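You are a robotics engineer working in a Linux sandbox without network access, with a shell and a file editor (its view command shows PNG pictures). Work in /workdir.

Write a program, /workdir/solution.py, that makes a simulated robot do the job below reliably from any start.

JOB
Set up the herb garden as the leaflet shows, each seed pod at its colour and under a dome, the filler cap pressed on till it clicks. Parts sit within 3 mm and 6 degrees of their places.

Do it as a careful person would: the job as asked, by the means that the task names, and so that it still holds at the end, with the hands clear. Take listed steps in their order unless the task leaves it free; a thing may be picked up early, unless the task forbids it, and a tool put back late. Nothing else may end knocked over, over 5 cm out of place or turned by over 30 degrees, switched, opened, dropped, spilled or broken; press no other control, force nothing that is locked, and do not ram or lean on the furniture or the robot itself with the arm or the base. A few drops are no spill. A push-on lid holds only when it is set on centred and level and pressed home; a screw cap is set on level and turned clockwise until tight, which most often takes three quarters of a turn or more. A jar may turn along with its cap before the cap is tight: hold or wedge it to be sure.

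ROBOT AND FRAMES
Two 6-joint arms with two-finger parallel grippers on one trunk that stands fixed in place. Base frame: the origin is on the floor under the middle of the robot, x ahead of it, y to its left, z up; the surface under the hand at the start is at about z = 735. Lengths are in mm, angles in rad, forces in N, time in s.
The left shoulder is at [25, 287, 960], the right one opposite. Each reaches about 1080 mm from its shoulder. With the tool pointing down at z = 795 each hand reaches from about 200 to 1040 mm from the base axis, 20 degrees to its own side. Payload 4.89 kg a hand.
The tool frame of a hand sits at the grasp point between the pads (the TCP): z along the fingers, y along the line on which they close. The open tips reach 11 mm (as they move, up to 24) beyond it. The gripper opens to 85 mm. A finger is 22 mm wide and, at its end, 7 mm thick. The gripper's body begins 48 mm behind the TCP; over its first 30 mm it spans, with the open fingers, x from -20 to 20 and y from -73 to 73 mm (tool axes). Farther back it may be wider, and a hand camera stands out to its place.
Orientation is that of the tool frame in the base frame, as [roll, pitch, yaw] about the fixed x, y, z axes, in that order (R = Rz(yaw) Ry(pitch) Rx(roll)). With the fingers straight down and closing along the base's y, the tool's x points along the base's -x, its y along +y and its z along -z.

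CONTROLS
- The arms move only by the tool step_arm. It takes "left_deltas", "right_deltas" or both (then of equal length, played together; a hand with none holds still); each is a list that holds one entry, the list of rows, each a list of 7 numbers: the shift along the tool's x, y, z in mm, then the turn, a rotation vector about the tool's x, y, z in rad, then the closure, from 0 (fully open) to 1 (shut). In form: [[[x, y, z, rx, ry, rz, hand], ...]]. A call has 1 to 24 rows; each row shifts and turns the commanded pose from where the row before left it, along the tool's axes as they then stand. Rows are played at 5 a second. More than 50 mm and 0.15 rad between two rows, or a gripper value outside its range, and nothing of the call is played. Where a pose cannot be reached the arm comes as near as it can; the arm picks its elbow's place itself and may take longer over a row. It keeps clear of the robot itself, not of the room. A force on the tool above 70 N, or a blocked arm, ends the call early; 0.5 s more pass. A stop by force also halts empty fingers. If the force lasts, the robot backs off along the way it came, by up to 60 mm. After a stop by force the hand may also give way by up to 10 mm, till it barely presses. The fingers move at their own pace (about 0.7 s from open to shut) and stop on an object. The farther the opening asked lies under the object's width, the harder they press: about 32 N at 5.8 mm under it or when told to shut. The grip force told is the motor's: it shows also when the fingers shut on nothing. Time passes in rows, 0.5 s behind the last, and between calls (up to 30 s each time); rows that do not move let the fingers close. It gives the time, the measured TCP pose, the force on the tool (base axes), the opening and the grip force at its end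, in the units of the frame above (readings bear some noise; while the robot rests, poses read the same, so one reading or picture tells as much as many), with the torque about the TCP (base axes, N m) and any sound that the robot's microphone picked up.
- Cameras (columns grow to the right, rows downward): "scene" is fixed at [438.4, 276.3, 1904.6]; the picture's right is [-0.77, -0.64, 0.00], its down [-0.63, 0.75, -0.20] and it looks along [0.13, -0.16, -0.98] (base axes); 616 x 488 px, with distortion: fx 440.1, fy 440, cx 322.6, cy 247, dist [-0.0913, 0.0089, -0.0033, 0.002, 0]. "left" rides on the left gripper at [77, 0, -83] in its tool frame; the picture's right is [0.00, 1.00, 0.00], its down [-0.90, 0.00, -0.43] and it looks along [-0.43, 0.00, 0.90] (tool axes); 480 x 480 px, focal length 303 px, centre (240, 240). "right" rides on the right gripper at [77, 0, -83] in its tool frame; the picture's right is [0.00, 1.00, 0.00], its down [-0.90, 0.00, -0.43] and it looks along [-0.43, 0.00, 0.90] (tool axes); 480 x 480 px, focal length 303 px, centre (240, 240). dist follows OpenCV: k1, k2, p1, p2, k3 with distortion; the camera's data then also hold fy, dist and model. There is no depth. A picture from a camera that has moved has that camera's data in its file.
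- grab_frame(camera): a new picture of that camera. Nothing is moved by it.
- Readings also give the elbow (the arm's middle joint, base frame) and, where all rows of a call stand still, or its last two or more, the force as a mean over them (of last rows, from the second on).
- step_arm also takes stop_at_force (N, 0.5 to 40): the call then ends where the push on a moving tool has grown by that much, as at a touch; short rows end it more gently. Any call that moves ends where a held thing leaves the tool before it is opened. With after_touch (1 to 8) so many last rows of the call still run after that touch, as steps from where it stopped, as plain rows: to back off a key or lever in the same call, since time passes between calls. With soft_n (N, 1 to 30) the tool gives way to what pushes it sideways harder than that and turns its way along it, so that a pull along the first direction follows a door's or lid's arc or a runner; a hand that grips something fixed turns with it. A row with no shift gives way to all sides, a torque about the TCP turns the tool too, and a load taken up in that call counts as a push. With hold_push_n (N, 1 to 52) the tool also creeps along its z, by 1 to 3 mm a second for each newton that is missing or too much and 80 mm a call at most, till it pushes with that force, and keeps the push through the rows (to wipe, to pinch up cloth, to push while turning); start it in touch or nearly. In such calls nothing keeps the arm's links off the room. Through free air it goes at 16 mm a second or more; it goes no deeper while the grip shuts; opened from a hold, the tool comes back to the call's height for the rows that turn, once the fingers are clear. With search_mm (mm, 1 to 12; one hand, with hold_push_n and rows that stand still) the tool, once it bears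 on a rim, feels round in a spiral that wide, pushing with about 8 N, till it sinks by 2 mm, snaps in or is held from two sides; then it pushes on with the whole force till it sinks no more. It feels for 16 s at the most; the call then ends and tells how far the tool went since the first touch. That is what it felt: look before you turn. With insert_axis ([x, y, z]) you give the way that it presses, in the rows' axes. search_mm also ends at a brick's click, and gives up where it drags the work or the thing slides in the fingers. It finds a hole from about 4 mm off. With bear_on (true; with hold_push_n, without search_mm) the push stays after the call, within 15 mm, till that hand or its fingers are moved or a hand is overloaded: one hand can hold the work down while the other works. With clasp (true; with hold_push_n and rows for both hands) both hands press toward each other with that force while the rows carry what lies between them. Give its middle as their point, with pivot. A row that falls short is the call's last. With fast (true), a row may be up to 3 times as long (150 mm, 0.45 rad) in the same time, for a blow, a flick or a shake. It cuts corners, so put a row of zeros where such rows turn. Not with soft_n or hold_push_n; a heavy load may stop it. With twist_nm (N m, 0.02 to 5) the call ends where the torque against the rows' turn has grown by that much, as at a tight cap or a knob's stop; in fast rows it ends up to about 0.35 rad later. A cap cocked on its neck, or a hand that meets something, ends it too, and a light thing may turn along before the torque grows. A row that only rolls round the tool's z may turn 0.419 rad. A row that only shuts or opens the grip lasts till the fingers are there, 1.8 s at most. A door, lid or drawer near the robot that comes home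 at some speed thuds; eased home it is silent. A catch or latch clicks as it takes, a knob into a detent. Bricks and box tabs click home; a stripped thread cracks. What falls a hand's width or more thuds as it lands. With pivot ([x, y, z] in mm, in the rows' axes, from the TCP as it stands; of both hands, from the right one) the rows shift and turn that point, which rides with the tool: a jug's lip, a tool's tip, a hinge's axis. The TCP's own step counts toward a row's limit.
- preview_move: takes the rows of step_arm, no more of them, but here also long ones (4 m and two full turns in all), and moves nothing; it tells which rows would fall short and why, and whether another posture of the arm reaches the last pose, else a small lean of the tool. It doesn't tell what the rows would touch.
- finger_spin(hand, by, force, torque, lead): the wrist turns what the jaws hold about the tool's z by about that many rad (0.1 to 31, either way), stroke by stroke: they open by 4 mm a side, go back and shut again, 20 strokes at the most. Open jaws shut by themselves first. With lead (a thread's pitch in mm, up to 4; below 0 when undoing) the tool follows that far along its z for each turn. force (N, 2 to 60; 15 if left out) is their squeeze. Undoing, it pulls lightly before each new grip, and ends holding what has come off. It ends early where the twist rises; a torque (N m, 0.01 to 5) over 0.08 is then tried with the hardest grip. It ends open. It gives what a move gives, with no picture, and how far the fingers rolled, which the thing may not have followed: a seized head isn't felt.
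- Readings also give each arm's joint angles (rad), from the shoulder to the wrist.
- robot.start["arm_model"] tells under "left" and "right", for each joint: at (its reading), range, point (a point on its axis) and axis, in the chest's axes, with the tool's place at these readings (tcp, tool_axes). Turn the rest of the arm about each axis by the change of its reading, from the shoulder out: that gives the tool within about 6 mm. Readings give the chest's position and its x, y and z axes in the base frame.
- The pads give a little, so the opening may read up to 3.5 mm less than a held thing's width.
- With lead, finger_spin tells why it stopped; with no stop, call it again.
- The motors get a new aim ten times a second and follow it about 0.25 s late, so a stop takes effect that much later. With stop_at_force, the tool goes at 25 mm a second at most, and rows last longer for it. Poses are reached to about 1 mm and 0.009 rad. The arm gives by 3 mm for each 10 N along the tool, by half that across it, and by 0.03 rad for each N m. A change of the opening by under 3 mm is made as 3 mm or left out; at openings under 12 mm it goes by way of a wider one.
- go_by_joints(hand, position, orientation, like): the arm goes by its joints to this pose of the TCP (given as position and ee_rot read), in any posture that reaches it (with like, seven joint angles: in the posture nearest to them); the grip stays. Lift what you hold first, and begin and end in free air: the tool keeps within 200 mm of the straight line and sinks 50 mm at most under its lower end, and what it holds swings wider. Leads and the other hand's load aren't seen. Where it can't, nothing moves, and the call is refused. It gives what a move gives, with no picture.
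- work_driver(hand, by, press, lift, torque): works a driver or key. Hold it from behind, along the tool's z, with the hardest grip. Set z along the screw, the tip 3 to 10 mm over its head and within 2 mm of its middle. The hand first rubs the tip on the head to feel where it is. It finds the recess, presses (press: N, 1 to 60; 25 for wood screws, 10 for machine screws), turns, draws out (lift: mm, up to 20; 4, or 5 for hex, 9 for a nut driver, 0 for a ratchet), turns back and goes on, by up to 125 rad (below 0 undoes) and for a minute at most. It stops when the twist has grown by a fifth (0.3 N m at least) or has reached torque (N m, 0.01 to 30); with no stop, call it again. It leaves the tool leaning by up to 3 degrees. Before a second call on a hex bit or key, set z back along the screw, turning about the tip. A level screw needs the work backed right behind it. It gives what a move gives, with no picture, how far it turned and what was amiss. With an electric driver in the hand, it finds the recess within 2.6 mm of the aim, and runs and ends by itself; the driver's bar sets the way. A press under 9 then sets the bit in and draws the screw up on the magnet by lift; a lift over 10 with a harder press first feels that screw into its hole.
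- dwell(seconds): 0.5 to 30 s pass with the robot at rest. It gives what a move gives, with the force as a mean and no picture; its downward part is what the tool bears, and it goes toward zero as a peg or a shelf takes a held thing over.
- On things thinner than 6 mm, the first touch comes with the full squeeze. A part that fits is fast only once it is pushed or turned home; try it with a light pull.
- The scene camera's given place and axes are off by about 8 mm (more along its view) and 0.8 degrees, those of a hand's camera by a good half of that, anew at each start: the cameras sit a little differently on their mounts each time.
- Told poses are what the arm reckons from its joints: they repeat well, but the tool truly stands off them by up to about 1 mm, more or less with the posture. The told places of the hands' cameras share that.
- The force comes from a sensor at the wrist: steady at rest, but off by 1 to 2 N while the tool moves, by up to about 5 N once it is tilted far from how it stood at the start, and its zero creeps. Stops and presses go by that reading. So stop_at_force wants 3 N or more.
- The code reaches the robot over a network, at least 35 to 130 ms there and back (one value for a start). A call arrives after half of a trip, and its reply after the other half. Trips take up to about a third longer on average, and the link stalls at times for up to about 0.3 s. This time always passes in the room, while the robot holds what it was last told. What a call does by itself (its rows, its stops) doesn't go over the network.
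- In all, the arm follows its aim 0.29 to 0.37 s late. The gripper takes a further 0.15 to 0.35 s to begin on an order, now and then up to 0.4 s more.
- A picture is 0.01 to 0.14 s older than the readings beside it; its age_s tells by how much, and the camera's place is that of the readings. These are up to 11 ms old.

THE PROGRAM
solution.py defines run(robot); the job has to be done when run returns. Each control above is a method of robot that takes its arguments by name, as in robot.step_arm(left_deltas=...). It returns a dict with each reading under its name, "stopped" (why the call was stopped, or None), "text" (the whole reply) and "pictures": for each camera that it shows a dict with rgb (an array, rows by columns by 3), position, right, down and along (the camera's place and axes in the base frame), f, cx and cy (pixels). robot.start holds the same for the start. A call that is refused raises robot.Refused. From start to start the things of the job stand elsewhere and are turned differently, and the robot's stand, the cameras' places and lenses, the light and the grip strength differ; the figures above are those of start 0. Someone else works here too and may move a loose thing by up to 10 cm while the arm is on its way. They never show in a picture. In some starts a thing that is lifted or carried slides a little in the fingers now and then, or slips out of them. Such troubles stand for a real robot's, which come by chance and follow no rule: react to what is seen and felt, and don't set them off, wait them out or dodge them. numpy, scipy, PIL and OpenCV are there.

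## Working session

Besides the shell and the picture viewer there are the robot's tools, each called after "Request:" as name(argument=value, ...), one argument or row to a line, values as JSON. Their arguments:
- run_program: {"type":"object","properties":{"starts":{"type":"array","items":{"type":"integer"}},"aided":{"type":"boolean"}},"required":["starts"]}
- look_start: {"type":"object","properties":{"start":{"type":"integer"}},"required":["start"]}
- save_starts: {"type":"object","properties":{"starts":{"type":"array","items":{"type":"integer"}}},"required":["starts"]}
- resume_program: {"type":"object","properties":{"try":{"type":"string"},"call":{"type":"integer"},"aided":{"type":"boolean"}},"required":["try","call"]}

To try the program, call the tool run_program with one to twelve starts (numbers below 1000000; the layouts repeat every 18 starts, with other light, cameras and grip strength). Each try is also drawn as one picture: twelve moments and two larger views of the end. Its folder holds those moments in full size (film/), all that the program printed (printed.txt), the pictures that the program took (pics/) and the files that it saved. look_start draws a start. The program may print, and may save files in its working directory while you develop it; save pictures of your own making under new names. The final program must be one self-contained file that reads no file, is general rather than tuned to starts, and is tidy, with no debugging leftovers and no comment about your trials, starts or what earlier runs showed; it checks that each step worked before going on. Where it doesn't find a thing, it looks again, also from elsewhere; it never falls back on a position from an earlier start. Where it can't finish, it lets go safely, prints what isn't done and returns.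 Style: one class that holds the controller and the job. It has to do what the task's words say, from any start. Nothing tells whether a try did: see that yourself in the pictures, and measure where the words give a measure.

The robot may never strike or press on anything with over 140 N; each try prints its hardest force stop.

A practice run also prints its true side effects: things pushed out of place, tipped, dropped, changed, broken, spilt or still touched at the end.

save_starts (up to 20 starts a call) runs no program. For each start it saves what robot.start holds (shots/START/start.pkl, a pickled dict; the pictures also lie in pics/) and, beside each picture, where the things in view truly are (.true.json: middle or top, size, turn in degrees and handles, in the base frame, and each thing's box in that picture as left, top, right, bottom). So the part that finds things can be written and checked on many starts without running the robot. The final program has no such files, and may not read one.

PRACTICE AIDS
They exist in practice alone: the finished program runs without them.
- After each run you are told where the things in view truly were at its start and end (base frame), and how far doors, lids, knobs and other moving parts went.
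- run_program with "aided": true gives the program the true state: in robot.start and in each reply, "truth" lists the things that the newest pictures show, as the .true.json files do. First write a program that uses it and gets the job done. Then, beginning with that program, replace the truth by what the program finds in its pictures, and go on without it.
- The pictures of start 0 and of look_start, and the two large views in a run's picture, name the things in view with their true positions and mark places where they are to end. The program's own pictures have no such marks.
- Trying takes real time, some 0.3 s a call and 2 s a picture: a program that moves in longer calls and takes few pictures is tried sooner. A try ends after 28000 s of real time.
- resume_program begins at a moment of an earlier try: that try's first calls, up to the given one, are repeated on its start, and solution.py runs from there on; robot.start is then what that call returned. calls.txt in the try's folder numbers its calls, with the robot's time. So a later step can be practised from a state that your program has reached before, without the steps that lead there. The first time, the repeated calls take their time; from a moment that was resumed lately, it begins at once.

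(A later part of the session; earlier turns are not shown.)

```bash
cd /workdir; sed -n 560,1050p solution.py
```

```text
def in_picture(view, pixels, margin=4):
    return ((pixels > margin) & (pixels < np.array(view.rgb.shape[1::-1]) - 1 - margin)).all(-1)


def sample(image, pixels):
    """Interpolated values of an image at an array of pixel positions; zero outside it."""
    flat = pixels.reshape(-1, 2).astype(np.float32)
    padded = np.vstack([flat, np.zeros((1024 - len(flat) % 1024, 2), np.float32)]).reshape(-1, 1024, 2)
    values = cv2.remap(image, padded, None, cv2.INTER_LINEAR)
    return values.reshape(-1, *image.shape[2:])[:len(flat)].reshape(*pixels.shape[:-1], *image.shape[2:])


def image_normals(view, points, tangents):
    along = unit(project(view, points + tangents) - project(view, points))
    return np.stack([-along[..., 1], along[..., 0]], -1)


def visible_edges(kind, pose, view, others):
    """Indices, places and normals in the picture of the edge samples that this view should show."""
    points = apply(pose, kind.edges[:, :3])
    sight = unit(apply(inv(pose), view.pose[:3, 3]) - kind.edges[:, :3])
    facing_1, facing_2 = (kind.edges[:, 3:6] * sight).sum(1), (kind.edges[:, 6:9] * sight).sum(1)
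    tangents = unit(np.cross(kind.edges[:, 3:6], kind.edges[:, 6:9]))
    crease = np.minimum(facing_1, facing_2) > kind.edges[:, 9]
    shows = ((facing_1 * facing_2 < 0) | crease) & (np.abs((tangents * sight).sum(1)) < 0.985)
    index = np.flatnonzero(shows & in_picture(view, project(view, points)))
    blockers = in_sight_line(np.vstack([placed(kind.solids, pose), view.fingers, others]), kind, pose, view)
    index = index[~hidden(blockers, points[index], view.pose[:3, 3])]
    return index, points[index], image_normals(view, points[index], tangents[index] @ pose[:3, :3].T)


def in_sight_line(solids, kind, pose, view):
    """Those of the solids that are near enough to the line of sight to hide some of a thing."""
    middle = apply(pose, kind.middle)
    way = unit(view.pose[:3, 3] - middle)
    offset = solids[:, :3] - middle
    aside = norm(offset - np.maximum(offset @ way, 0)[:, None] * way, axis=1)
    return solids[aside < norm(solids[:, 3:6], axis=1) + norm(kind.size) / 2]


def nearest_edges(view, points, normals, span):
    """Offset in pixels along each normal to the likeliest edge in the picture, and how distinct it is."""
    steps = np.arange(-np.ceil(span) - 1, np.ceil(span) + 1.1, 0.5)
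    along = normals[:, ::-1] * (1, -1)
    pixels = project(view, points)[:, None] + steps[:, None] * normals[:, None]
    tensor = sum(sample(view.tensor, pixels + shift * along[:, None]) for shift in (-1.2, 0, 1.2)) / 3
    across = (tensor * np.c_[normals[:, 0] ** 2, normals.prod(1), normals[:, 1] ** 2][:, None]).sum(-1)
    total = tensor[..., 0] + tensor[..., 2]
    distinct = (np.maximum(2 * across - total, 0) / (total + sample(view.faint, pixels) ** 2 + 1e-6))[:, 2:-2]
    slope = np.sqrt(np.maximum(across, 0))
    before, here, after = slope[:, :-4], slope[:, 2:-2], slope[:, 4:]
    distinct *= (here >= slope[:, 1:-3]) & (here > slope[:, 3:-1])
    offset = steps[2:-2] + np.clip(0.5 * (after - before) / np.maximum(2 * here - before - after, 1e-6), -0.6, 0.6)
    best = np.arange(len(points)), (distinct * np.sqrt(here) * np.exp(-(offset / span) ** 2)).argmax(1)
    return offset[best], distinct[best]


def match(kind, pose, views, others):
    """The share of a thing's expected edges that the views show, and how many edge samples they expect."""
    found = [np.zeros(0)]
    for view in views:
        _, points, normals = visible_edges(kind, pose, view, others)
        if len(points):
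            offset, distinct = nearest_edges(view, points, normals, 2)
            found.append(distinct * np.exp(-(offset / 1.5) ** 2))
    found = np.concatenate(found)
    return found.sum() / (len(found) + 3), len(found)


def fit(kind, pose, views, others, freedom, spans=(5, 3, 2, 1.5), pivot=None):
    """Refines a pose on the edges in the views. freedom's columns are the twists to expect about the pivot."""
    start, amounts = pose, np.zeros(freedom.shape[1])
    pivot = apply(pose, kind.middle) if pivot is None else pivot
    for span in spans:
        slopes, misses, weights = [], [], []
        for view in views:
            _, points, normals = visible_edges(kind, pose, view, others)
            if len(points):
                offset, distinct = nearest_edges(view, points, normals, span)
                pixels = project(view, points)
                shift = np.stack([((project(view, points + axis) - pixels) * normals).sum(1) for axis in np.eye(3)], 1)
                slopes.append(np.c_[shift, np.cross(points - pivot, shift)] @ freedom)
                misses.append(offset + slopes[-1] @ amounts)
                weights.append(distinct)
        if not slopes:
            break
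        slopes, misses, weights = np.vstack(slopes), np.concatenate(misses), np.concatenate(weights)
        for scale in (1, 0.6, 0.4, 0.4, 0.4):
            trust = weights / (1 + ((misses - slopes @ amounts) / (span * scale)) ** 2) ** 2
            amounts = np.linalg.solve(slopes.T * trust @ slopes + np.eye(len(amounts)), slopes.T @ (trust * misses))
        pose = nudged(start, freedom @ amounts, pivot)
    return pose


def best_fit(kind, starts, views, others, *how):
    """The best of the fits from these starts, and how it matches the views."""
    poses = [fit(kind, start, views, others, *how) for start in starts]
    return max(((pose, *match(kind, pose, views, others)) for pose in poses), key=lambda found: found[1])


def as_seen(kind, pose, view, others):
    """A kind with its edges moved to where a close view shows them, which allows for dents and rounded corners."""
    index, points, normals = visible_edges(kind, pose, view, others)
    edges = kind.edges.copy()
    if len(index):
        offset, distinct = nearest_edges(view, points, normals, 4)
        shifts = offset * (distinct > 0.4) * apply(inv(view.pose), points)[:, 2] / view.f
        edges[index, :3] = apply(inv(pose), points + shifts[:, None] * normals @ view.pose[:3, :2].T)
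    return with_edges(kind, edges, solids=grown(kind.solids, -1.2))


def slid(kind, pose, views, others):
    """The likeliest pose of a held thing that may have slid or turned between the pads; the first view is its hand's."""
    axes, pads, near = views[0].tool[:3, :3], apply(views[0].tool, (0, 0, 14)), np.arange(-14, 14.1, 0.7)
    freedom = np.kron(np.eye(2), axes) * (1, 0.3, 1, 0.004, 0.02, 0.004)
    expected, found = match(kind, pose, views, others)[1] + 1, []
    for angles in np.arange(-22, 23).reshape(9, 5):
        turned = [nudged(pose, np.r_[0, 0, 0, angle * axes[:, 1]], pads) for angle in np.radians(angles)]
        start = likeliest(kind, turned, grid(near, [0], near) @ axes.T, views, 0.008)
        best = fit(kind, start, views, others, freedom, (3, 2, 1.5), pads)
        score, count = match(kind, best, views, others)
        motion = best @ inv(pose)
        change = angle_between(motion[:3, :3] @ axes[:, 2], axes[:, 2]) + norm(apply(motion, pads) - pads)
        found.append(Record(pose=best, cost=0.008 * change - score * min(count / expected, 1) ** 0.5))
    return min(found, key=cost_of).pose


def shift_scores(kind, pose, shifts, views, coarse=False):
    """For each shift of a pose, from -1 to 1, how well the pictures' edges run along the thing's."""
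    total, count = np.zeros(len(shifts)), 10
    for view in views:
        _, points, normals = visible_edges(kind, pose, view, NOTHING)
        if len(points):
            stride = len(points) // 60 + 1
            x, y, z = (np.float32(a)[:, None] + np.float32(b) for a, b in
                       zip(apply(inv(view.pose), points[::stride]).T, (shifts @ view.pose[:3, :3]).T))
            scale = np.float32(view.f) / np.maximum(z, 1)
            found = cv2.remap(view.coarse if coarse else view.fine, x * scale + np.float32(view.centre[0]),
                              y * scale + np.float32(view.centre[1]), cv2.INTER_LINEAR)
            nx, ny = np.float32(normals[::stride]).T
            total += stride * ((nx * nx - ny * ny) @ found[..., 0] + 2 * nx * ny @ found[..., 1])
            count += len(points)
    return total / count


def likeliest(kind, poses, shifts, views, reluctance=0.0):
    """The best of these poses under any of these shifts; reluctance is the cost of a mm of shift."""
    scores = np.array([shift_scores(kind, pose, shifts, views) for pose in poses]) - reluctance * norm(shifts, axis=1)
    pose, shift = np.unravel_index(scores.argmax(), scores.shape)
    return frame(shifts[shift]) @ poses[pose]


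def perched(kind, seat, views):
    """The likeliest pose of a part that is in its seat or has caught on the way in."""
    middle, aside = apply(seat, kind.middle), np.arange(-15, 16, 1.5)
    tilts = np.arctan(np.arange(-20, 21, 5) / max(kind.size.max(), 50))
    poses = [nudged(seat, np.r_[0, 0, 0, tilt, 0], middle) for tilt in grid(tilts, tilts)]
    return likeliest(kind, poses, grid(aside, aside, np.arange(0, kind.entry + 9, 2)), views_of(middle, views, 4))


def views_of(point, views, count):
    """The nearest of the views that have this point in sight."""
    showing = [view for view in views if in_picture(view, project(view, point), 15)
               and not hidden(view.fingers, point[None], view.pose[:3, 3])[0]]
    return sorted(showing, key=lambda view: norm(view.pose[:3, 3] - point))[:count]


def search(kind, rests, low, high, floor, views, count):
    """The likeliest poses of a thing that rests in one of these ways between two corners of an area."""
    reach = max(norm(apply(rest, kind.edges[:, :3])[:, :2], axis=1).max() for rest in rests)
    step = 5 if reach > 80 else 2
    attitudes = [turn('z', yaw) @ rest for rest in rests for yaw in
                 np.arange(0, kind.period + 0.1 if tilt_of(rest) < 1 else 360, np.degrees(2 * step / reach))]
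    shifts = grid(*[step * np.arange(-15, 16)] * 2, [0])
    cells = grid(*(np.arange(a + 15 * step, b + 15 * step, 31 * step) for a, b in zip(low, high)), [floor])
    scores = np.array([[shift_scores(kind, frame(cell) @ attitude, shifts, near, step > 2) for attitude in attitudes]
                       for cell, near in ((cell, views_of(cell, views, 4)) for cell in cells)])
    places, best, poses = cells[:, None] + shifts, scores.max(1), []
    for _ in range(count):
        cell, shift = np.unravel_index(best.argmax(), best.shape)
        attitude = attitudes[scores[cell, :, shift].argmax()]
        # A large thing's outline hardly tells its front from its back.
        poses += [frame(places[cell, shift]) @ turn('z', yaw) @ attitude for yaw in ((0, 180) if step > 2 else [0])]
        best[norm(places - places[cell, shift], axis=-1) < 6 * step] = -1
    return poses


def colours(view, points):
    return sample(view.rgb, project(view, points))


def seen_colours(points, views, solids):
    """The colours that the views show at these points, in units of each picture's mean brightness."""
    return np.vstack([np.ones((1, 3))] + [colours(view, points[~hidden(solids, points, view.pose[:3, 3])]) / view.rgb.mean()
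                                          for view in views_of(points.mean(0), views, 4)])


def too_bright(kind, pose, views, solids):
    inside = apply(pose, 0.7 * kind.points + 0.3 * kind.middle)
    return kind.black and np.percentile(seen_colours(inside, views, solids), 70) > 0.58


def tint(points, views, solids):
    """A vector for the colour of a surface, whatever its brightness; it is zero for grey."""
    shades = np.log(seen_colours(points, views, solids) + 0.25)
    return np.median(shades - shades.mean(1, keepdims=True), axis=0)


def darkest_patch(views, low, high, floor, width=280):
    """The middle of the darkest square of this width on a level surface."""
    xs, ys = (np.arange(a - width / 2, b + width / 2, 10) for a, b in zip(low, high))
    points = grid(xs, ys, [floor])
    seen = np.array([in_picture(view, project(view, points)) & ~hidden(view.fingers, points, view.pose[:3, 3])
                     for view in views])
    shade = np.array([np.log((colours(view, points).max(1) + 5) / view.rgb.mean()) for view in views])
    shade = np.clip((shade * seen).sum(0) / np.maximum(seen.sum(0), 1), -0.4, 0).reshape(len(xs), len(ys))
    return points[cv2.blur(shade, (width // 10,) * 2, borderType=cv2.BORDER_CONSTANT).argmin()]


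def greyscale(channel):
    return (255 * (channel / 255) ** 0.7).astype(np.uint8)


def unexplained_segments(view, things):
    """The ends of the long straight edges in a view that belong to none of these things."""
    ends = np.vstack([cv2.createLineSegmentDetector().detect(greyscale(view.rgb[..., channel]))[0]
                      for channel in (0, 2)]).reshape(-1, 2, 2)
    ends = ends[norm(ends[:, 1] - ends[:, 0], axis=1) > 35]
    length, along = norm(ends[:, 1] - ends[:, 0], axis=1), unit(ends[:, 1] - ends[:, 0])
    hits = np.zeros(len(ends))
    for thing in things:
        _, points, normals = visible_edges(thing.kind, thing.pose, view, NOTHING)
        offset = project(view, points)[:, None] - ends.mean(1)
        ahead, aside = (np.abs((offset * axis).sum(2)) for axis in (along, along[:, ::-1] * (1, -1)))
        hits += ((ahead < length / 2) & (aside < 3) & (np.abs(normals @ along.T) < 0.04)).sum(0)
    return ends[hits < length / 18]


def straight_lines(views, floor, things, known, count):
    """Straight edges above the floor and off the known solids that the views agree on, the clearest first."""
    segments = [(view, rays(view, unexplained_segments(view, things))) for view in views]
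    lines = [np.zeros((0, 2, 3))]
    for (one, rays_1), (two, rays_2) in combinations(segments, 2):
        planes = np.cross(rays_2[:, 0], rays_2[:, 1])
        way = planes @ (two.pose[:3, 3] - one.pose[:3, 3]) / (rays_1 @ planes.T + 1e-12)
        ends = (one.pose[:3, 3] + way[..., None] * rays_1[:, :, None]).swapaxes(1, 2).reshape(-1, 2, 3)
        length, height = norm(ends[:, 0] - ends[:, 1], axis=1), ends[..., 2] - floor
        lines.append(ends[(length > 50) & (length < 190) & (height.min(1) > -3) & (height.max(1) < 215)
                          & (height.mean(1) > 9) & (height.min(1) < 100)])
    lines = np.vstack(lines)
    points = np.linspace(lines[:, 0], lines[:, 1], 12, axis=1)
    scores, counts = np.zeros(len(lines)), np.full(len(lines), 2.0)
    for view in views:
        pixels = project(view, points)
        nx, ny = np.moveaxis(image_normals(view, points, unit(lines[:, 1:] - lines[:, :1])), -1, 0)
        scores += (sample(view.fine, pixels) * np.stack([nx * nx - ny * ny, 2 * nx * ny], -1)).sum(-1).mean(1)
        counts += in_picture(view, pixels).mean(1)
    points, distinct = points[np.argsort(-scores / counts)[:5000]], []
    while len(points) and len(distinct) < count:
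        line, along = points[0], unit(points[0, -1] - points[0, 0])
        points = points[norm(np.cross(points[:, [0, -1]] - line[0], along), axis=2).max(1) > 6]
        if np.median(distances(known, line, 10)) > 5:
            distinct.append((line.mean(0), along))
    return distinct


def poses_along(kind, point, along, views):
    """Likely poses of a long thing that has one of its long edges on this line."""
    axes = Rotation.align_vectors([along], [UP])[0].as_matrix()
    centred = frame(-kind.middle)

    def shifted(poses, *steps):
        shifts = grid(*steps) @ axes.T
        scores = np.array([shift_scores(kind, pose @ centred, shifts, views) for pose in poses])
        return [frame(shifts[scores[i].argmax()]) @ poses[i] for i in np.argsort(-scores.max(1))]

    across = np.arange(-18, 19, 1.5)
    for rolled in shifted([frame(point, axes) @ turn('z', roll) for roll in range(0, 180, 12)], across, across, [0])[:2]:
        for pose in shifted([rolled, rolled @ turn('x', 180)], (-1.5, 0, 1.5), (-1.5, 0, 1.5), np.arange(-90, 90, 1.5)):
            yield pose @ centred


def crossing(pose_1, rays_1, pose_2, rays_2):
    """For pairs of rays from two cameras: the angle by which they miss, and the nearer way to where they meet."""
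    base = pose_2[:3, 3] - pose_1[:3, 3]
    normal = np.cross(rays_1, rays_2)
    square = (normal ** 2).sum(1) + 1e-12
    way_1, way_2 = ((np.cross(base, other) * normal).sum(1) / square for other in (rays_2, rays_1))
    return normal @ base / np.sqrt(square) / (np.hypot(way_1, way_2) + 1e-6), way_1, way_2


def mount_from_pads(views):
    """How a camera sits off its told mount, going by the open fingers, which alone stay sharp in its mean picture."""
    mean = make_view(np.mean([view.rgb for view in views], 0), CAMERA, views[0].f, views[0].centre)
    pads, across = open_pads(), np.arange(-12.6, 12.7, 0.9)
    shifts = grid(across, across, np.arange(-21, 22, 1.2)) @ CAMERA[:3, :3].T
    pose = likeliest(pads, [frame()], shifts, [mean])
    pose = fit(pads, pose, [mean], NOTHING, ANY_WAY * (1, 1, 1, 0.1, 0.1, 0.1), (2.5, 2, 1.5, 1.5))
    return inv(CAMERA) @ inv(pose) @ CAMERA


def calibrate(views):
    """How a hand's camera sits off its told mount, and the points in the room that its views share."""
    sift = cv2.SIFT_create(1500, contrastThreshold=0.01, enable_precise_upscale=True)
    features = []
    for view in views:
        grey = greyscale(view.rgb.mean(2))
        keys, descriptors = sift.detectAndCompute(grey, None)
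        if len(keys) > 2:
            features.append((view, np.array([key.pt for key in keys]), descriptors))

    def meet(pair, mount):
        one, pixels_1, two, pixels_2 = pair
        pose_1, pose_2 = one.told @ mount, two.told @ mount
        miss, way_1, way_2 = crossing(pose_1, rays(one, pixels_1, pose_1), pose_2, rays(two, pixels_2, pose_2))
        return miss * one.f, np.minimum(way_1, way_2), pose_1[:3, 3] + way_1[:, None] * rays(one, pixels_1, pose_1)

    first_guess, pairs = mount_from_pads(views), []
    for (one, pixels_1, first), (two, pixels_2, second) in combinations(features, 2):
        matches = np.array([(a.queryIdx, a.trainIdx) for a, b in cv2.BFMatcher().knnMatch(first, second, k=2)
                            if a.distance < 0.75 * b.distance], int).reshape(-1, 2)
        a, b = pixels_1[matches[:, 0]], pixels_2[matches[:, 1]]
        miss, way, _ = meet((one, a, two, b), first_guess)
        keep = (np.abs(miss) < 4) & (way > 170) & (way < 8 * spacing(one.told, two.told))
        if keep.sum() > 5:
            pairs.append((one, a[keep], two, b[keep]))

    def mounted(milliradians):
        return nudged(first_guess, np.r_[0, 0, 0, milliradians / 1000], apply(inv(CAMERA), (0, 0, -8)))

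    def misses(milliradians):
        return np.concatenate([meet(pair, mounted(milliradians))[0] for pair in pairs] + [milliradians / 2])

    amounts = least_squares(misses, np.zeros(3), loss='cauchy', f_scale=0.6).x
    mount = mounted(amounts)
    points = [place[np.abs(miss) < 0.8] for miss, _, place in (meet(pair, mount) for pair in pairs)]
    return mount, np.vstack(points + [np.zeros((0, 3))])


def upright_board(points, floor):
    """A solid round the steep plane in which most of the points lie, down to the floor."""
    if len(points) < 12:
        return NOTHING
    a, b, c = points[np.random.default_rng(0).integers(len(points), size=(3, 400))]
    normals = unit(np.cross(b - a, c - a))
    inside = np.abs(points @ normals.T - (a * normals).sum(1)) < 5
    points = points[inside[:, (inside.sum(0) * (norm(normals[:, :2], axis=1) > 0.6)).argmax()]]
    points = points[(norm(points[:, None] - points, axis=2) < 50).sum(1) > 4]
    if len(points) < 12:
        return NOTHING
    normal = np.linalg.svd(points - points.mean(0), full_matrices=False)[2][2]
    across = unit(np.cross(normal, UP))
    pose = frame(points.mean(0), np.c_[across, normal, np.cross(across, normal)])
    x, _, z = apply(inv(pose), points).T
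    foot = (floor - pose[2, 3]) / pose[2, 2]
    return placed(np.array([solid((x.min() + x.max()) / 2, 0, np.ptp(x) + 60, 14, foot, z.max() + 30)]), pose)


class Gardener:
    """Drives the robot, keeps track of the parts and puts them together."""

    def __init__(self, robot):
        self.robot, self.reading, self.heard = robot, robot.start, ''
        self.aim = {hand: self.measured(hand) for hand in HANDS}
        self.opening = dict.fromkeys(HANDS, WIDE_OPEN)
        self.mount = dict.fromkeys(HANDS, frame())
        self.table, self.leaflet = 735.0, NOTHING
        self.steps = leaflet_steps()
        self.things = [Record(kind=kind, pose=None, last_seen=None, sought_at=None, misses=0)
                       for kind in (*TRAYS.values(), TANK, *(step.kind for step in self.steps))]
        self.trays, self.tank = dict(zip(TRAYS, self.things)), self.things[2]
        self.out_of_reach = {hand: [] for hand in HANDS}
        self.held = None
        self.inspected = None

    # ------------------------------------------------------------ moving

    def measured(self, hand):
        axes = Rotation.from_euler('xyz', self.reading[hand + '_ee_rot']).as_matrix()
        return frame(self.reading[hand + '_position'], axes)

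    def width(self, hand):
        return self.reading[hand + '_grip_width']

    def force(self, hand):
        return np.array(self.reading[hand + '_contact_force'])

    def load(self, hand):
        """The thing that a hand holds, if any."""
        return self.held.thing if self.held and self.held.hand == hand else None

    def play(self, hand, rows, **options):
        """Plays rows of shifts and turns; tells whether they ran to their end."""
        rows = [[*row, 1 - self.opening[hand] / WIDE_OPEN] for row in np.asarray(rows).tolist()]
        for first in range(0, len(rows), 24):
            try:
                self.reading = self.robot.step_arm(**{hand + '_deltas': [rows[first:first + 24]]}, **options)
            except self.robot.Refused as refusal:
                raise Mishap(f'a move was refused: {refusal}') from refusal
            self.heard += str(self.reading.get('heard') or '')
            if self.reading['stopped'] or self.fell_short():
                return False
        return True

    def fell_short(self):
        return 'out of reach' in self.reading['text']

    def move(self, hand, *goals, stride=45, **options):
        """Moves through the poses and comes to rest; tells whether the hand got there."""
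        legs = [path(hand, start, end, stride) for start, end in zip((self.aim[hand], *goals), goals)]
        poses = np.vstack([[self.aim[hand]], *legs, [goals[-1]] * 2])
        drift = 6 + 0.025 * spacing(self.aim[hand], goals[-1])
        arrived = (self.play(hand, rows_along(poses), **options)
                   and spacing(self.measured(hand), goals[-1]) < drift + 0.4 * norm(self.force(hand)))
        self.aim[hand] = goals[-1] if arrived else self.measured(hand)
        if self.fell_short() and spacing(self.aim[hand], goals[-1]) < 200:
            self.out_of_reach[hand].append(goals[-1])
        if self.load(hand):
            self.check_grip(settle=not arrived)
        return arrived

    def set_fingers(self, hand, opening):
        self.opening[hand] = float(np.clip(opening, 0, WIDE_OPEN))
        self.play(hand, np.zeros((4, 6)))

    def gripping(self, hand):
        return self.width(hand) > 3 and self.reading[hand + '_grasp_force'] > 4

    def check_grip(self, settle):
        """Keeps track of the held thing, or of where it fell from."""
        hand, thing = self.held.hand, self.held.thing
        thing.pose = self.measured(hand) @ thing.in_hand
        thing.last_seen = middle_of(thing)
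        if settle:
            self.set_fingers(hand, self.opening[hand])
        if not self.gripping(hand):
            self.held = None
            self.lose(thing)
            self.move(hand, raised(self.aim[hand], max(self.table + 260 - self.aim[hand][2, 3], 20)), stride=20)
            raise Mishap(f'the {thing.kind.name} slipped out of the fingers')

    def travel(self, hand, goal, roughly=False):
        """Goes to a pose in free air, or roughly as near as the arm reaches, over whatever is in the way."""
        start, load = self.aim[hand], self.load(hand)
        solids, points = self.room(load).solids, hand_shape(round(self.width(hand))).points[::3]
        if load:
            points = np.vstack([points, apply(load.in_hand, load.kind.points[::2])])

        def clearance(tool):
            return min(distances(solids, apply(tool, points), 18).min(),
                       distances(solids, arm(hand, tool).joints, 88).min() - 70)

        needed = min(clearance(start), clearance(goal)) - 1
        for level in np.arange(min(start[2, 3], goal[2, 3], self.table + 400), self.table + 480, 20):
            out, back = (raised(pose, max(level - pose[2, 3], 0)) for pose in (start, goal))
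            if all(clearance(tool) > needed for tool in sweep(hand, out, back, 2 * len(path(hand, out, back, 35)))):
                break
        if not (self.move(hand, out, back, goal, stride=32 if load else 45) or roughly and self.fell_short()):
            raise Mishap(f'the {hand} hand was stopped on its way')

    def stand_aside(self, hand):
        """Lifts a hand away to its own side."""
        rest = tool_down((430, 560 * HANDS[hand], self.table + 440))
        if self.load(hand):
            x, y, _ = self.trays[hand].last_seen
            rest = frame((0.8 * x, y + 120 * HANDS[hand], self.table + 330), self.aim[hand][:3, :3])
        if spacing(self.aim[hand], rest) > 10:
            self.travel(hand, rest, roughly=True)

    def take_turn(self, hand):
        """Clears the table for one hand."""
        self.stand_aside(OTHER[hand])

    # ------------------------------------------------------------ knowing where things are

    def located(self, *without):
        return [thing for thing in self.things if thing.pose is not None and thing not in without]

    def missing(self, kind=None):
        return [thing for thing in self.things if thing.pose is None and kind in (None, thing.kind)]

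    def garden(self):
        """The tank and the parts that are in their places."""
        return [self.tank, *(step.part for step in self.steps if step.part)]

    def loose(self, kind=None):
        """The parts that are not yet in their places."""
        garden = self.garden()
        return [thing for thing in self.things if thing.kind.grasps and thing not in garden and kind in (None, thing.kind)]

    def opaque(self, *without):
```

```bash
cd /workdir; sed -n 1050,1375p solution.py
```

```text
    def opaque(self, *without):
        return np.vstack([self.leaflet, *(placed(thing.kind.solids, thing.pose)
                                          for thing in self.located(*without) if not thing.kind.clear)])

    def seat(self, step):
        """Where the part of a step belongs."""
        base = step.base
        return (self.tank.pose if base is None else base.part.pose if base.part else self.seat(base)) @ step.offset

    def floor_under(self, point):
        trays = [tray.pose[2, 3] + TRAY_FLOOR for tray in self.trays.values() if tray.pose is not None
                 and (np.abs(apply(inv(tray.pose), point)[:2]) < tray.kind.size[:2] / 2).all()]
        return max(trays, default=self.table)

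    def lose(self, thing):
        thing.pose, thing.sought_at = None, None

    def impossible(self, kind, pose, score):
        """Whether a finding would hang in the air, be inside something, or be a drawing on the leaflet."""
        def exposed(kind, pose):
            points = np.vstack([kind.points, (kind.points + kind.middle) / 2]) if kind is PUMP else kind.points
            return apply(pose, points[points[:, 2] >= kind.nests * (tilt_of(pose) < 15)])

        def inside(solids, points):
            return (distances(solids, points, 0) < -overlap).sum() > 1

        middle, points = apply(pose, kind.middle), apply(pose, kind.points)
        overlap = 4.5 if score > kind.proof + 0.15 else 2.5
        at_seat = self.tank.pose is not None and tilt_of(pose) < 35 and any(
            norm(middle - apply(self.seat(step), kind.middle)) < 25 for step in self.steps if step.kind is kind)
        return (points[:, 2].min() < self.table - 6 or distances(self.room().solids, points, 7).min() > 6
                or kind is POST and distances(self.leaflet, points, 16).min() < 15
                or any(other.kind is kind and norm(middle - middle_of(other)) < 15 for other in self.located())
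                or any(inside(placed(kind.solids, pose), exposed(other.kind, other.pose))
                       or inside(placed(other.kind.solids, other.pose), exposed(kind, pose))
                       for other in self.located(*(self.garden() if at_seat else ()))))

    # ------------------------------------------------------------ looking

    def snap(self, hand):
        picture = self.robot.grab_frame(camera=hand)['pictures'][hand]
        view = view_of(picture, self.width(hand))
        view.pose, view.tool = view.told @ self.mount[hand], view.told @ inv(CAMERA)
        self.aim[hand] = frame(view.tool[:3, 3], self.aim[hand][:3, :3])
        return view

    def look_at(self, hand, target, angles, distance):
        """Pictures of a spot from each (yaw, lean), taken from above anything that may stand there."""
        hand, views = OTHER[hand] if self.load(hand) else hand, []
        self.take_turn(hand)
        self.opening[hand] = WIDE_OPEN
        for yaw, lean in angles:
            self.travel(hand, viewpoint(hand, target, distance, yaw * HANDS[hand], lean, self.table + 255), roughly=True)
            views.append(self.snap(hand))
        return views

    def evidence(self, kind, pose, views, others, wanted=1):
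        """How well the views bear out that a thing has this pose; less if they show fewer edge samples than wanted."""
        near = views_of(apply(pose, kind.middle), views, 5)
        score, count = match(kind, pose, near, others)
        score = (score + shift_scores(kind, pose, np.zeros((1, 3)), near)[0]) / 2 * min(count / wanted, 1)
        return score if len(near) > 1 and not too_bright(kind, pose, near, others) else 0

    def judge(self, kind, poses, views):
        """The poses refined, each with its evidence."""
        others = self.opaque()
        for pose in poses:
            near, upright = views_of(apply(pose, kind.middle), views, 5), tilt_of(pose) < 0.01
            pose = fit(kind, pose, near, others, UPRIGHT if upright else ANY_WAY)
            above = pose[2, 3] - self.floor_under(pose[:3, 3])
            if upright and kind.grasps and -10 < above < 5:
                pose = fit(kind, raised(pose, -above), near, others, SLIDING, (2, 1.5))
            yield Record(pose=pose, score=self.evidence(kind, pose, views, others, 130), views=views)

    def candidates(self, kind, centre, radius, views):
        """Batches of likely poses for things of a kind: standing, lying, at their seats, on top of other things."""
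        low, high = np.array(centre[:2]) - radius, np.array(centre[:2]) + radius
        floor, count = self.table + TRAY_FLOOR / 2, 3 if kind.size[0] > 200 else 20
        yield search(kind, [frame()], low, high, floor, views, count)
        if kind is POST:
            near = views_of(np.array([*centre[:2], floor]), views, 7)
            yield [pose for point, along in straight_lines(near, self.table, self.located(), self.opaque(), 10)
                   for pose in poses_along(kind, point, along, views_of(point, views, 5))]
        elif kind.lying:
            yield search(kind, kind.lying, low, high, floor, views, count)
        if kind.grasps and self.tank.pose is not None:
            seats = [self.seat(step) for step in self.steps if step.kind is kind and not step.part]
            yield [perched(kind, seat, views) for seat in seats if norm(seat[:2, 3] - centre[:2]) < radius]
            for thing in self.located():
                for level in thing.kind.shelves if tilt_of(thing.pose) < 5 else ():
                    outline_points = apply(thing.pose, thing.kind.points)[:, :2]
                    first, last = np.maximum(low, outline_points.min(0)), np.minimum(high, outline_points.max(0))
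                    for rests in ([frame()], kind.lying) if (first < last).all() else ():
                        yield search(kind, rests, first, last, thing.pose[2, 3] + level, views, 4) if rests else []

    def adopt(self, kind, findings, least):
        """Takes the best findings with at least this score for the missing things of a kind."""
        for found in sorted(findings, key=lambda found: -found.score):
            if found.score > least and self.missing(kind) and not self.impossible(kind, found.pose, found.score):
                thing = self.missing(kind)[0]
                thing.pose, thing.margin = found.pose, found.score - kind.proof
                if thing.margin > 0.1:
                    thing.last_seen = middle_of(thing)
                if kind is POD:
                    thing.hue = unit(tint(apply(found.pose, POD_TOP), found.views, self.opaque()))

    def find(self, kind, centre, radius, views):
        """Looks in the views for the missing things of a kind; gives all that it has weighed."""
        findings = []
        for poses in self.candidates(kind, centre, radius, views) if self.missing(kind) else ():
            findings += self.judge(kind, poses, views)
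            self.adopt(kind, findings, kind.proof + 0.05)
            if not self.missing(kind):
                break
        self.adopt(kind, findings, kind.proof)
        return findings

    def review(self, thing, views):
        """Follows a thing that has been nudged a little, and gives up a part that the views do not bear out."""
        kind, others, near = thing.kind, self.opaque(thing), np.arange(-12, 12.1, 0.8)
        turned = [nudged(thing.pose, np.r_[0, 0, 0, angle * UP], middle_of(thing)) for angle in np.radians(range(-3, 4))]
        pose = fit(kind, likeliest(kind, turned, grid(near, near, [0]), views), views, others, SLIDING, (2, 1.5))
        before, now = (self.evidence(kind, guess, views, others) for guess in (thing.pose, pose))
        if now > max(before + 0.08, kind.proof):
            thing.pose = pose
        elif kind.grasps and 0 != before < 0.6 * kind.proof:
            self.lose(thing)

    def look_for(self, thing, attempt):
        """Looks for a thing where it was last seen, and then all over the table, from other sides at each attempt.

        If it shows clearly nowhere, the best of the faint findings is taken for it.
        """
        angles, faint = np.array(ALL_SIDES) + (20 * (attempt % 3 - 1), 0), []
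        places = [(thing.last_seen, 130), *((np.array([620, y, self.table]), 280) for y in (0, 350, -350))]
        for centre, radius in [places[0], *sorted(places[1:], key=lambda place: norm(place[0] - thing.last_seen))]:
            target = np.array([*centre[:2], self.table + 30])
            views = self.look_at('left' if centre[1] > 0 else 'right', target, angles, 230 + 0.7 * radius)
            for other in self.located(*self.garden()):
                if norm(middle_of(other)[:2] - centre[:2]) < radius + 100 * other.kind.large:
                    self.review(other, views)
            kinds = dict.fromkeys(other.kind for other in self.missing())
            findings = {kind: self.find(kind, centre, radius, views) for kind in kinds}
            if thing.pose is not None:
                return
            faint += findings[thing.kind]
        self.adopt(thing.kind, faint, 0.8 * thing.kind.proof)
        if thing.pose is None:
            raise Mishap(f'the {thing.kind.name} is nowhere to be seen')

    def survey(self):
        """Pictures both trays and the tank, calibrates the cameras on them, and finds what they show."""
        views, centres, points = [], {}, []
        for hand in HANDS:
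            self.move(hand, raised(self.aim[hand], self.table + 415 - self.aim[hand][2, 3]))
        for hand, side in HANDS.items():
            self.take_turn(hand)
            own = []
            for x in (740, 420):
                self.travel(hand, tool_down((x, 250 * side, self.table + 415)))
                own.append(self.snap(hand))
            centres[hand] = darkest_patch(own, (330, 320 * side - 230), (950, 320 * side + 230), self.table)
            own += self.look_at(hand, centres[hand] + 15 * UP, ALL_SIDES, 370)
            self.mount[hand], seen = calibrate(own)
            for view in own:
                view.pose = view.told @ self.mount[hand]
            views += own
            points.append(seen)
        self.take_stock(views, centres, np.vstack(points))

    def take_stock(self, views, centres, points):
        """Finds the leaflet, the trays, the tank and the parts in the survey's views."""
        above = points[:, 2] - self.table
        self.leaflet = upright_board(points[(above > 85) & (above < 330) & (norm(points[:, :2], axis=1) < 1350)], self.table)
        for hand, tray in self.trays.items():
            tray.last_seen = centres[hand]
            self.find(tray.kind, centres[hand], 70, views)
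        self.tank.last_seen = sum(centres.values()) / 2
        self.find(TANK, self.tank.last_seen, 150, views)
        for kind, hand in STOCK:
            tray, large = self.trays[hand].pose, kind.size[0] > 200
            centre = centres[hand] if tray is None else apply(tray, (0, 91 * large, 0))
            for thing in self.missing(kind):
                thing.last_seen = centre
            self.find(kind, centre, 70 if large else 240, views)
        # A part that shows only faintly, or lies partly out of sight, is left to a closer look of its own.
        for thing in self.located(self.tank, *self.trays.values()):
            ends = apply(thing.pose, thing.kind.points[[0, -1]])
            if thing.margin < 0.05 or tilt_of(thing.pose) > 5 and any(len(views_of(end, views, 2)) < 2 for end in ends):
                thing.last_seen = middle_of(thing)
                self.lose(thing)

    # ------------------------------------------------------------ checking the garden

    def assembly(self, things):
        """Those of these things that are not clear, as one shape in the tank's frame."""
        return shape([as_piece(thing.kind.seated, inv(self.tank.pose) @ thing.pose)
                      for thing in things if not thing.kind.clear], period=360)

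    def side_view(self, holder):
        """A picture by the free hand, with its camera shifted so that it shows the garden where the other knows it."""
        view, tank = self.snap(OTHER[holder]), self.tank.pose
        view.fingers = np.vstack([view.fingers, placed(hand_shape(round(self.width(holder))).solids, self.aim[holder])])
        seen = fit(self.assembly(self.garden()), tank, [view], self.opaque(*self.garden()), ANY_WAY[:, :3] / 4)
        view.pose = tank @ inv(seen) @ view.pose
        return view

    def register(self, views, reach, unchecked=()):
        """Moves the garden to where the views show its checked parts, up to reach mm away; tells whether they do."""
        garden, tank = self.garden(), self.tank.pose
        checked = [thing for thing in garden if thing not in unchecked]
        whole, others, starts = self.assembly(checked), self.opaque(*checked), [tank]
        if reach > 20:
            starts += search(whole, [frame()], tank[:2, 3] - reach, tank[:2, 3] + reach, self.table, views, 2)
        elif reach:
            near = np.linspace(-reach, reach, 29)
            starts.append(likeliest(whole, [tank @ turn('z', yaw) for yaw in range(-6, 7)], grid(near, near, [0]), views))
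        pose, score, count = best_fit(whole, starts, views, others, UPRIGHT if reach else UPRIGHT / (8, 8, 30, 300))
        for thing in garden if score > SEATED_PROOF and count > 25 else ():
            thing.pose = pose @ inv(tank) @ thing.pose
        return score > SEATED_PROOF or count < 250

    def in_place(self, step, pose):
        """Whether a part in this pose sits as the step wants it."""
        kind, off = step.kind, inv(self.seat(step)) @ pose
        top = kind.middle + UP * kind.size / 2
        yaw = (yaw_of(off) + 45) % kind.period - 45 if kind.period else 0
        return (norm(apply(off, top) - top) < kind.leeway and abs(yaw) < 6 and tilt_of(pose) < kind.slant
                and (apply(off, kind.points) - kind.points)[:, 2].max() < kind.rise)

    def sits(self, step, views):
        """Measures a seated part again; tells whether it is in its place, as far as the views show it."""
        kind, seat, others = step.kind.seated, self.seat(step), self.opaque(step.part)
        starts = [seat, *(frame((*way, 0)) @ seat for way in 2.2 * CIRCLE[::9])]
        bare = kind.large and len(views) > 1 and not any(other.base is step and other.part for other in self.steps)
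        how = (ANY_WAY, (4, 3, 2, 1.5)) if bare else (SLIDING / 5, (2, 2, 1.5))
        pose, score, count = best_fit(kind, starts, views, others, *how)
        shows = score > (0.55 if kind.black else 1) * SEATED_PROOF and not too_bright(kind, pose, views, others)
        fine = shows and self.in_place(step, pose)
        if kind is POD:
            fine &= tint(apply(pose, POD_TOP), views, others) @ step.hue > 0.22
        if fine and count > 60 and len(views) > 1:
            pose = raised(pose, seat[2, 3] - pose[2, 3])
            # What goes onto a small part follows its play only half way, so that the offsets do not add up.
            step.part.pose = pose if kind.large else frame((pose - seat)[:3, 3] / 2) @ seat
        return fine or count < 20 + 10 * len(views)

    def inspect(self, hand, angles, steps):
        """Measures the garden from these sides; gives those of the steps whose parts are not in their places."""
        centre = apply(self.tank.pose, (0, 10, 60 + 45 * (self.loose(POST) == [])))
        views = self.look_at(hand, centre, angles, 270)
        if not self.register(views, 18, [step.part for step in steps if step.kind.large]):
            self.register(views, 130)
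            raise Mishap('the tank is not where it was')
        for step in self.steps:
            if step.kind is POD and step.base.base.part and len(self.loose(POD)) == len(HOLES):
                strip = STRIP + (step.base.offset[0, 3], 0, 0)
                step.hue = unit(tint(apply(step.base.base.part.pose, strip), views, self.opaque()))
        return [step for step in self.steps if step.part and not self.sits(step, views) and step in steps]

    # ------------------------------------------------------------ planning

    def room(self, *without, also=()):
        """Everything that a hand has to keep clear of, as solids and as points on edges."""
        furniture = np.vstack([BEAM, self.leaflet])
        solids, points = [furniture, placed(TABLE_TOP, frame(UP * self.table))], [np.zeros((0, 3))]
        for thing in (*self.located(*without), *also):
            wobbly = thing in self.loose(POST) and tilt_of(thing.pose) < 20
            solids.append(placed(grown(thing.kind.solids, 3 * wobbly), thing.pose))
            points.append(apply(thing.pose, thing.kind.points))
        return Record(solids=np.vstack(solids), points=np.vstack(points), furniture=furniture)

    def way_out(self, thing, *without):
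        """The least step aside after which a thing can be lifted past the others, or None if it is covered."""
        own, points = placed(thing.kind.solids, thing.pose), apply(thing.pose, thing.kind.points)
        others = [other for other in self.located(thing, *without) if other in self.loose()]
        solids = np.vstack([NOTHING, *(placed(other.kind.solids, other.pose) for other in others)])
        edges = np.vstack([points[:0], *(apply(other.pose, other.kind.points) for other in others)])
        edges = edges[((edges > points.min(0) - 15) & (edges < points.max(0) + 15))[:, :2].all(1)]
        everything = self.room(thing, *without).solids

        def overlap(shift):
            return -min(distances(solids, points + shift, 0).min(), distances(own, edges - shift, 0).min(initial=0))

        for step in [np.zeros(3)] + [np.r_[size * way, 3] for size in (6, 12) for way in CIRCLE[::3]]:
            if step.any() and distances(everything, points + step, 0).min() < 0:
                continue
            if all(overlap(step + lift * UP) <= (0 if step.any() else 1.5) for lift in range(4, 80, 4)):
                return step
        return None

    def plan(self, thing, start, goal, *without):
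        """The roomiest way to carry a thing from start to goal in one grasp; its cost is infinite if there is none."""
        kind, best, known = thing.kind, Record(cost=np.inf), {}
        aside = self.way_out(thing, *without) if start is thing.pose else np.zeros(3)
        if aside is None:
            return best
        rooms = [self.room(thing, *without, also=[Record(kind=kind, pose=pose)]) for pose in (start, goal)]
        tops = [apply(pose, kind.points)[:, 2].max() for pose in (start, goal)]

        def stop(hand, tool, width, end):
            """At one end of the way: the cost, how far to open, and the shift that takes the open fingers clear."""
            key = (hand, width, end, np.round(tool + 1e-4, 2).astype(np.float32).tobytes())
            if key not in known:
                away = unit(UP - tool[2, 1] * tool[:3, 1]) * max(tops[end] - tool[2, 3] + 55, 60)
                missed = any(norm((pose - tool)[:2, 3]) < 60 and norm((pose - tool)[:3, :3]) < 0.4
                             for pose in self.out_of_reach[hand])
                cost, opening = strain(hand, tool) + 200 * missed, None
                if cost < np.inf:
                    crowds = {width + slack: crowding(hand, tool, width + slack, rooms[end]) for slack in (5, 9, 16)}
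                    opening = min(crowds, key=crowds.get)
                    free = crowds[width + 5] < np.inf and all(
                        crowding(hand, frame(share * away) @ tool, opening, rooms[end]) < np.inf
                        for share in (0.15, 0.35, 0.6, 1))
                    cost += crowds[opening] if free else np.inf
                known[key] = Record(cost=cost, opening=opening, away=away)
            return known[key]

        goals = np.array([goal @ turn('z', yaw) for yaw in range(0, 360, kind.period or 15)])
        nearer = min(HANDS, key=lambda hand: norm(self.trays[hand].last_seen - start[:3, 3]))
        options = [(grasp.cost + 25 * (hand != nearer), hand, grasp) for hand in HANDS for grasp in kind.grasps]
        if self.held and start is self.held.thing.pose:
            options = [(0, self.held.hand, Record(pose=inv(thing.in_hand), width=self.held.grasp.width))]
        bounds = [cost + strain(hand, start @ grasp.pose) + leaning(min(goals @ grasp.pose, key=lambda tool: tool[2, 2]))
                  for cost, hand, grasp in options]
        for index in np.argsort(bounds):
```

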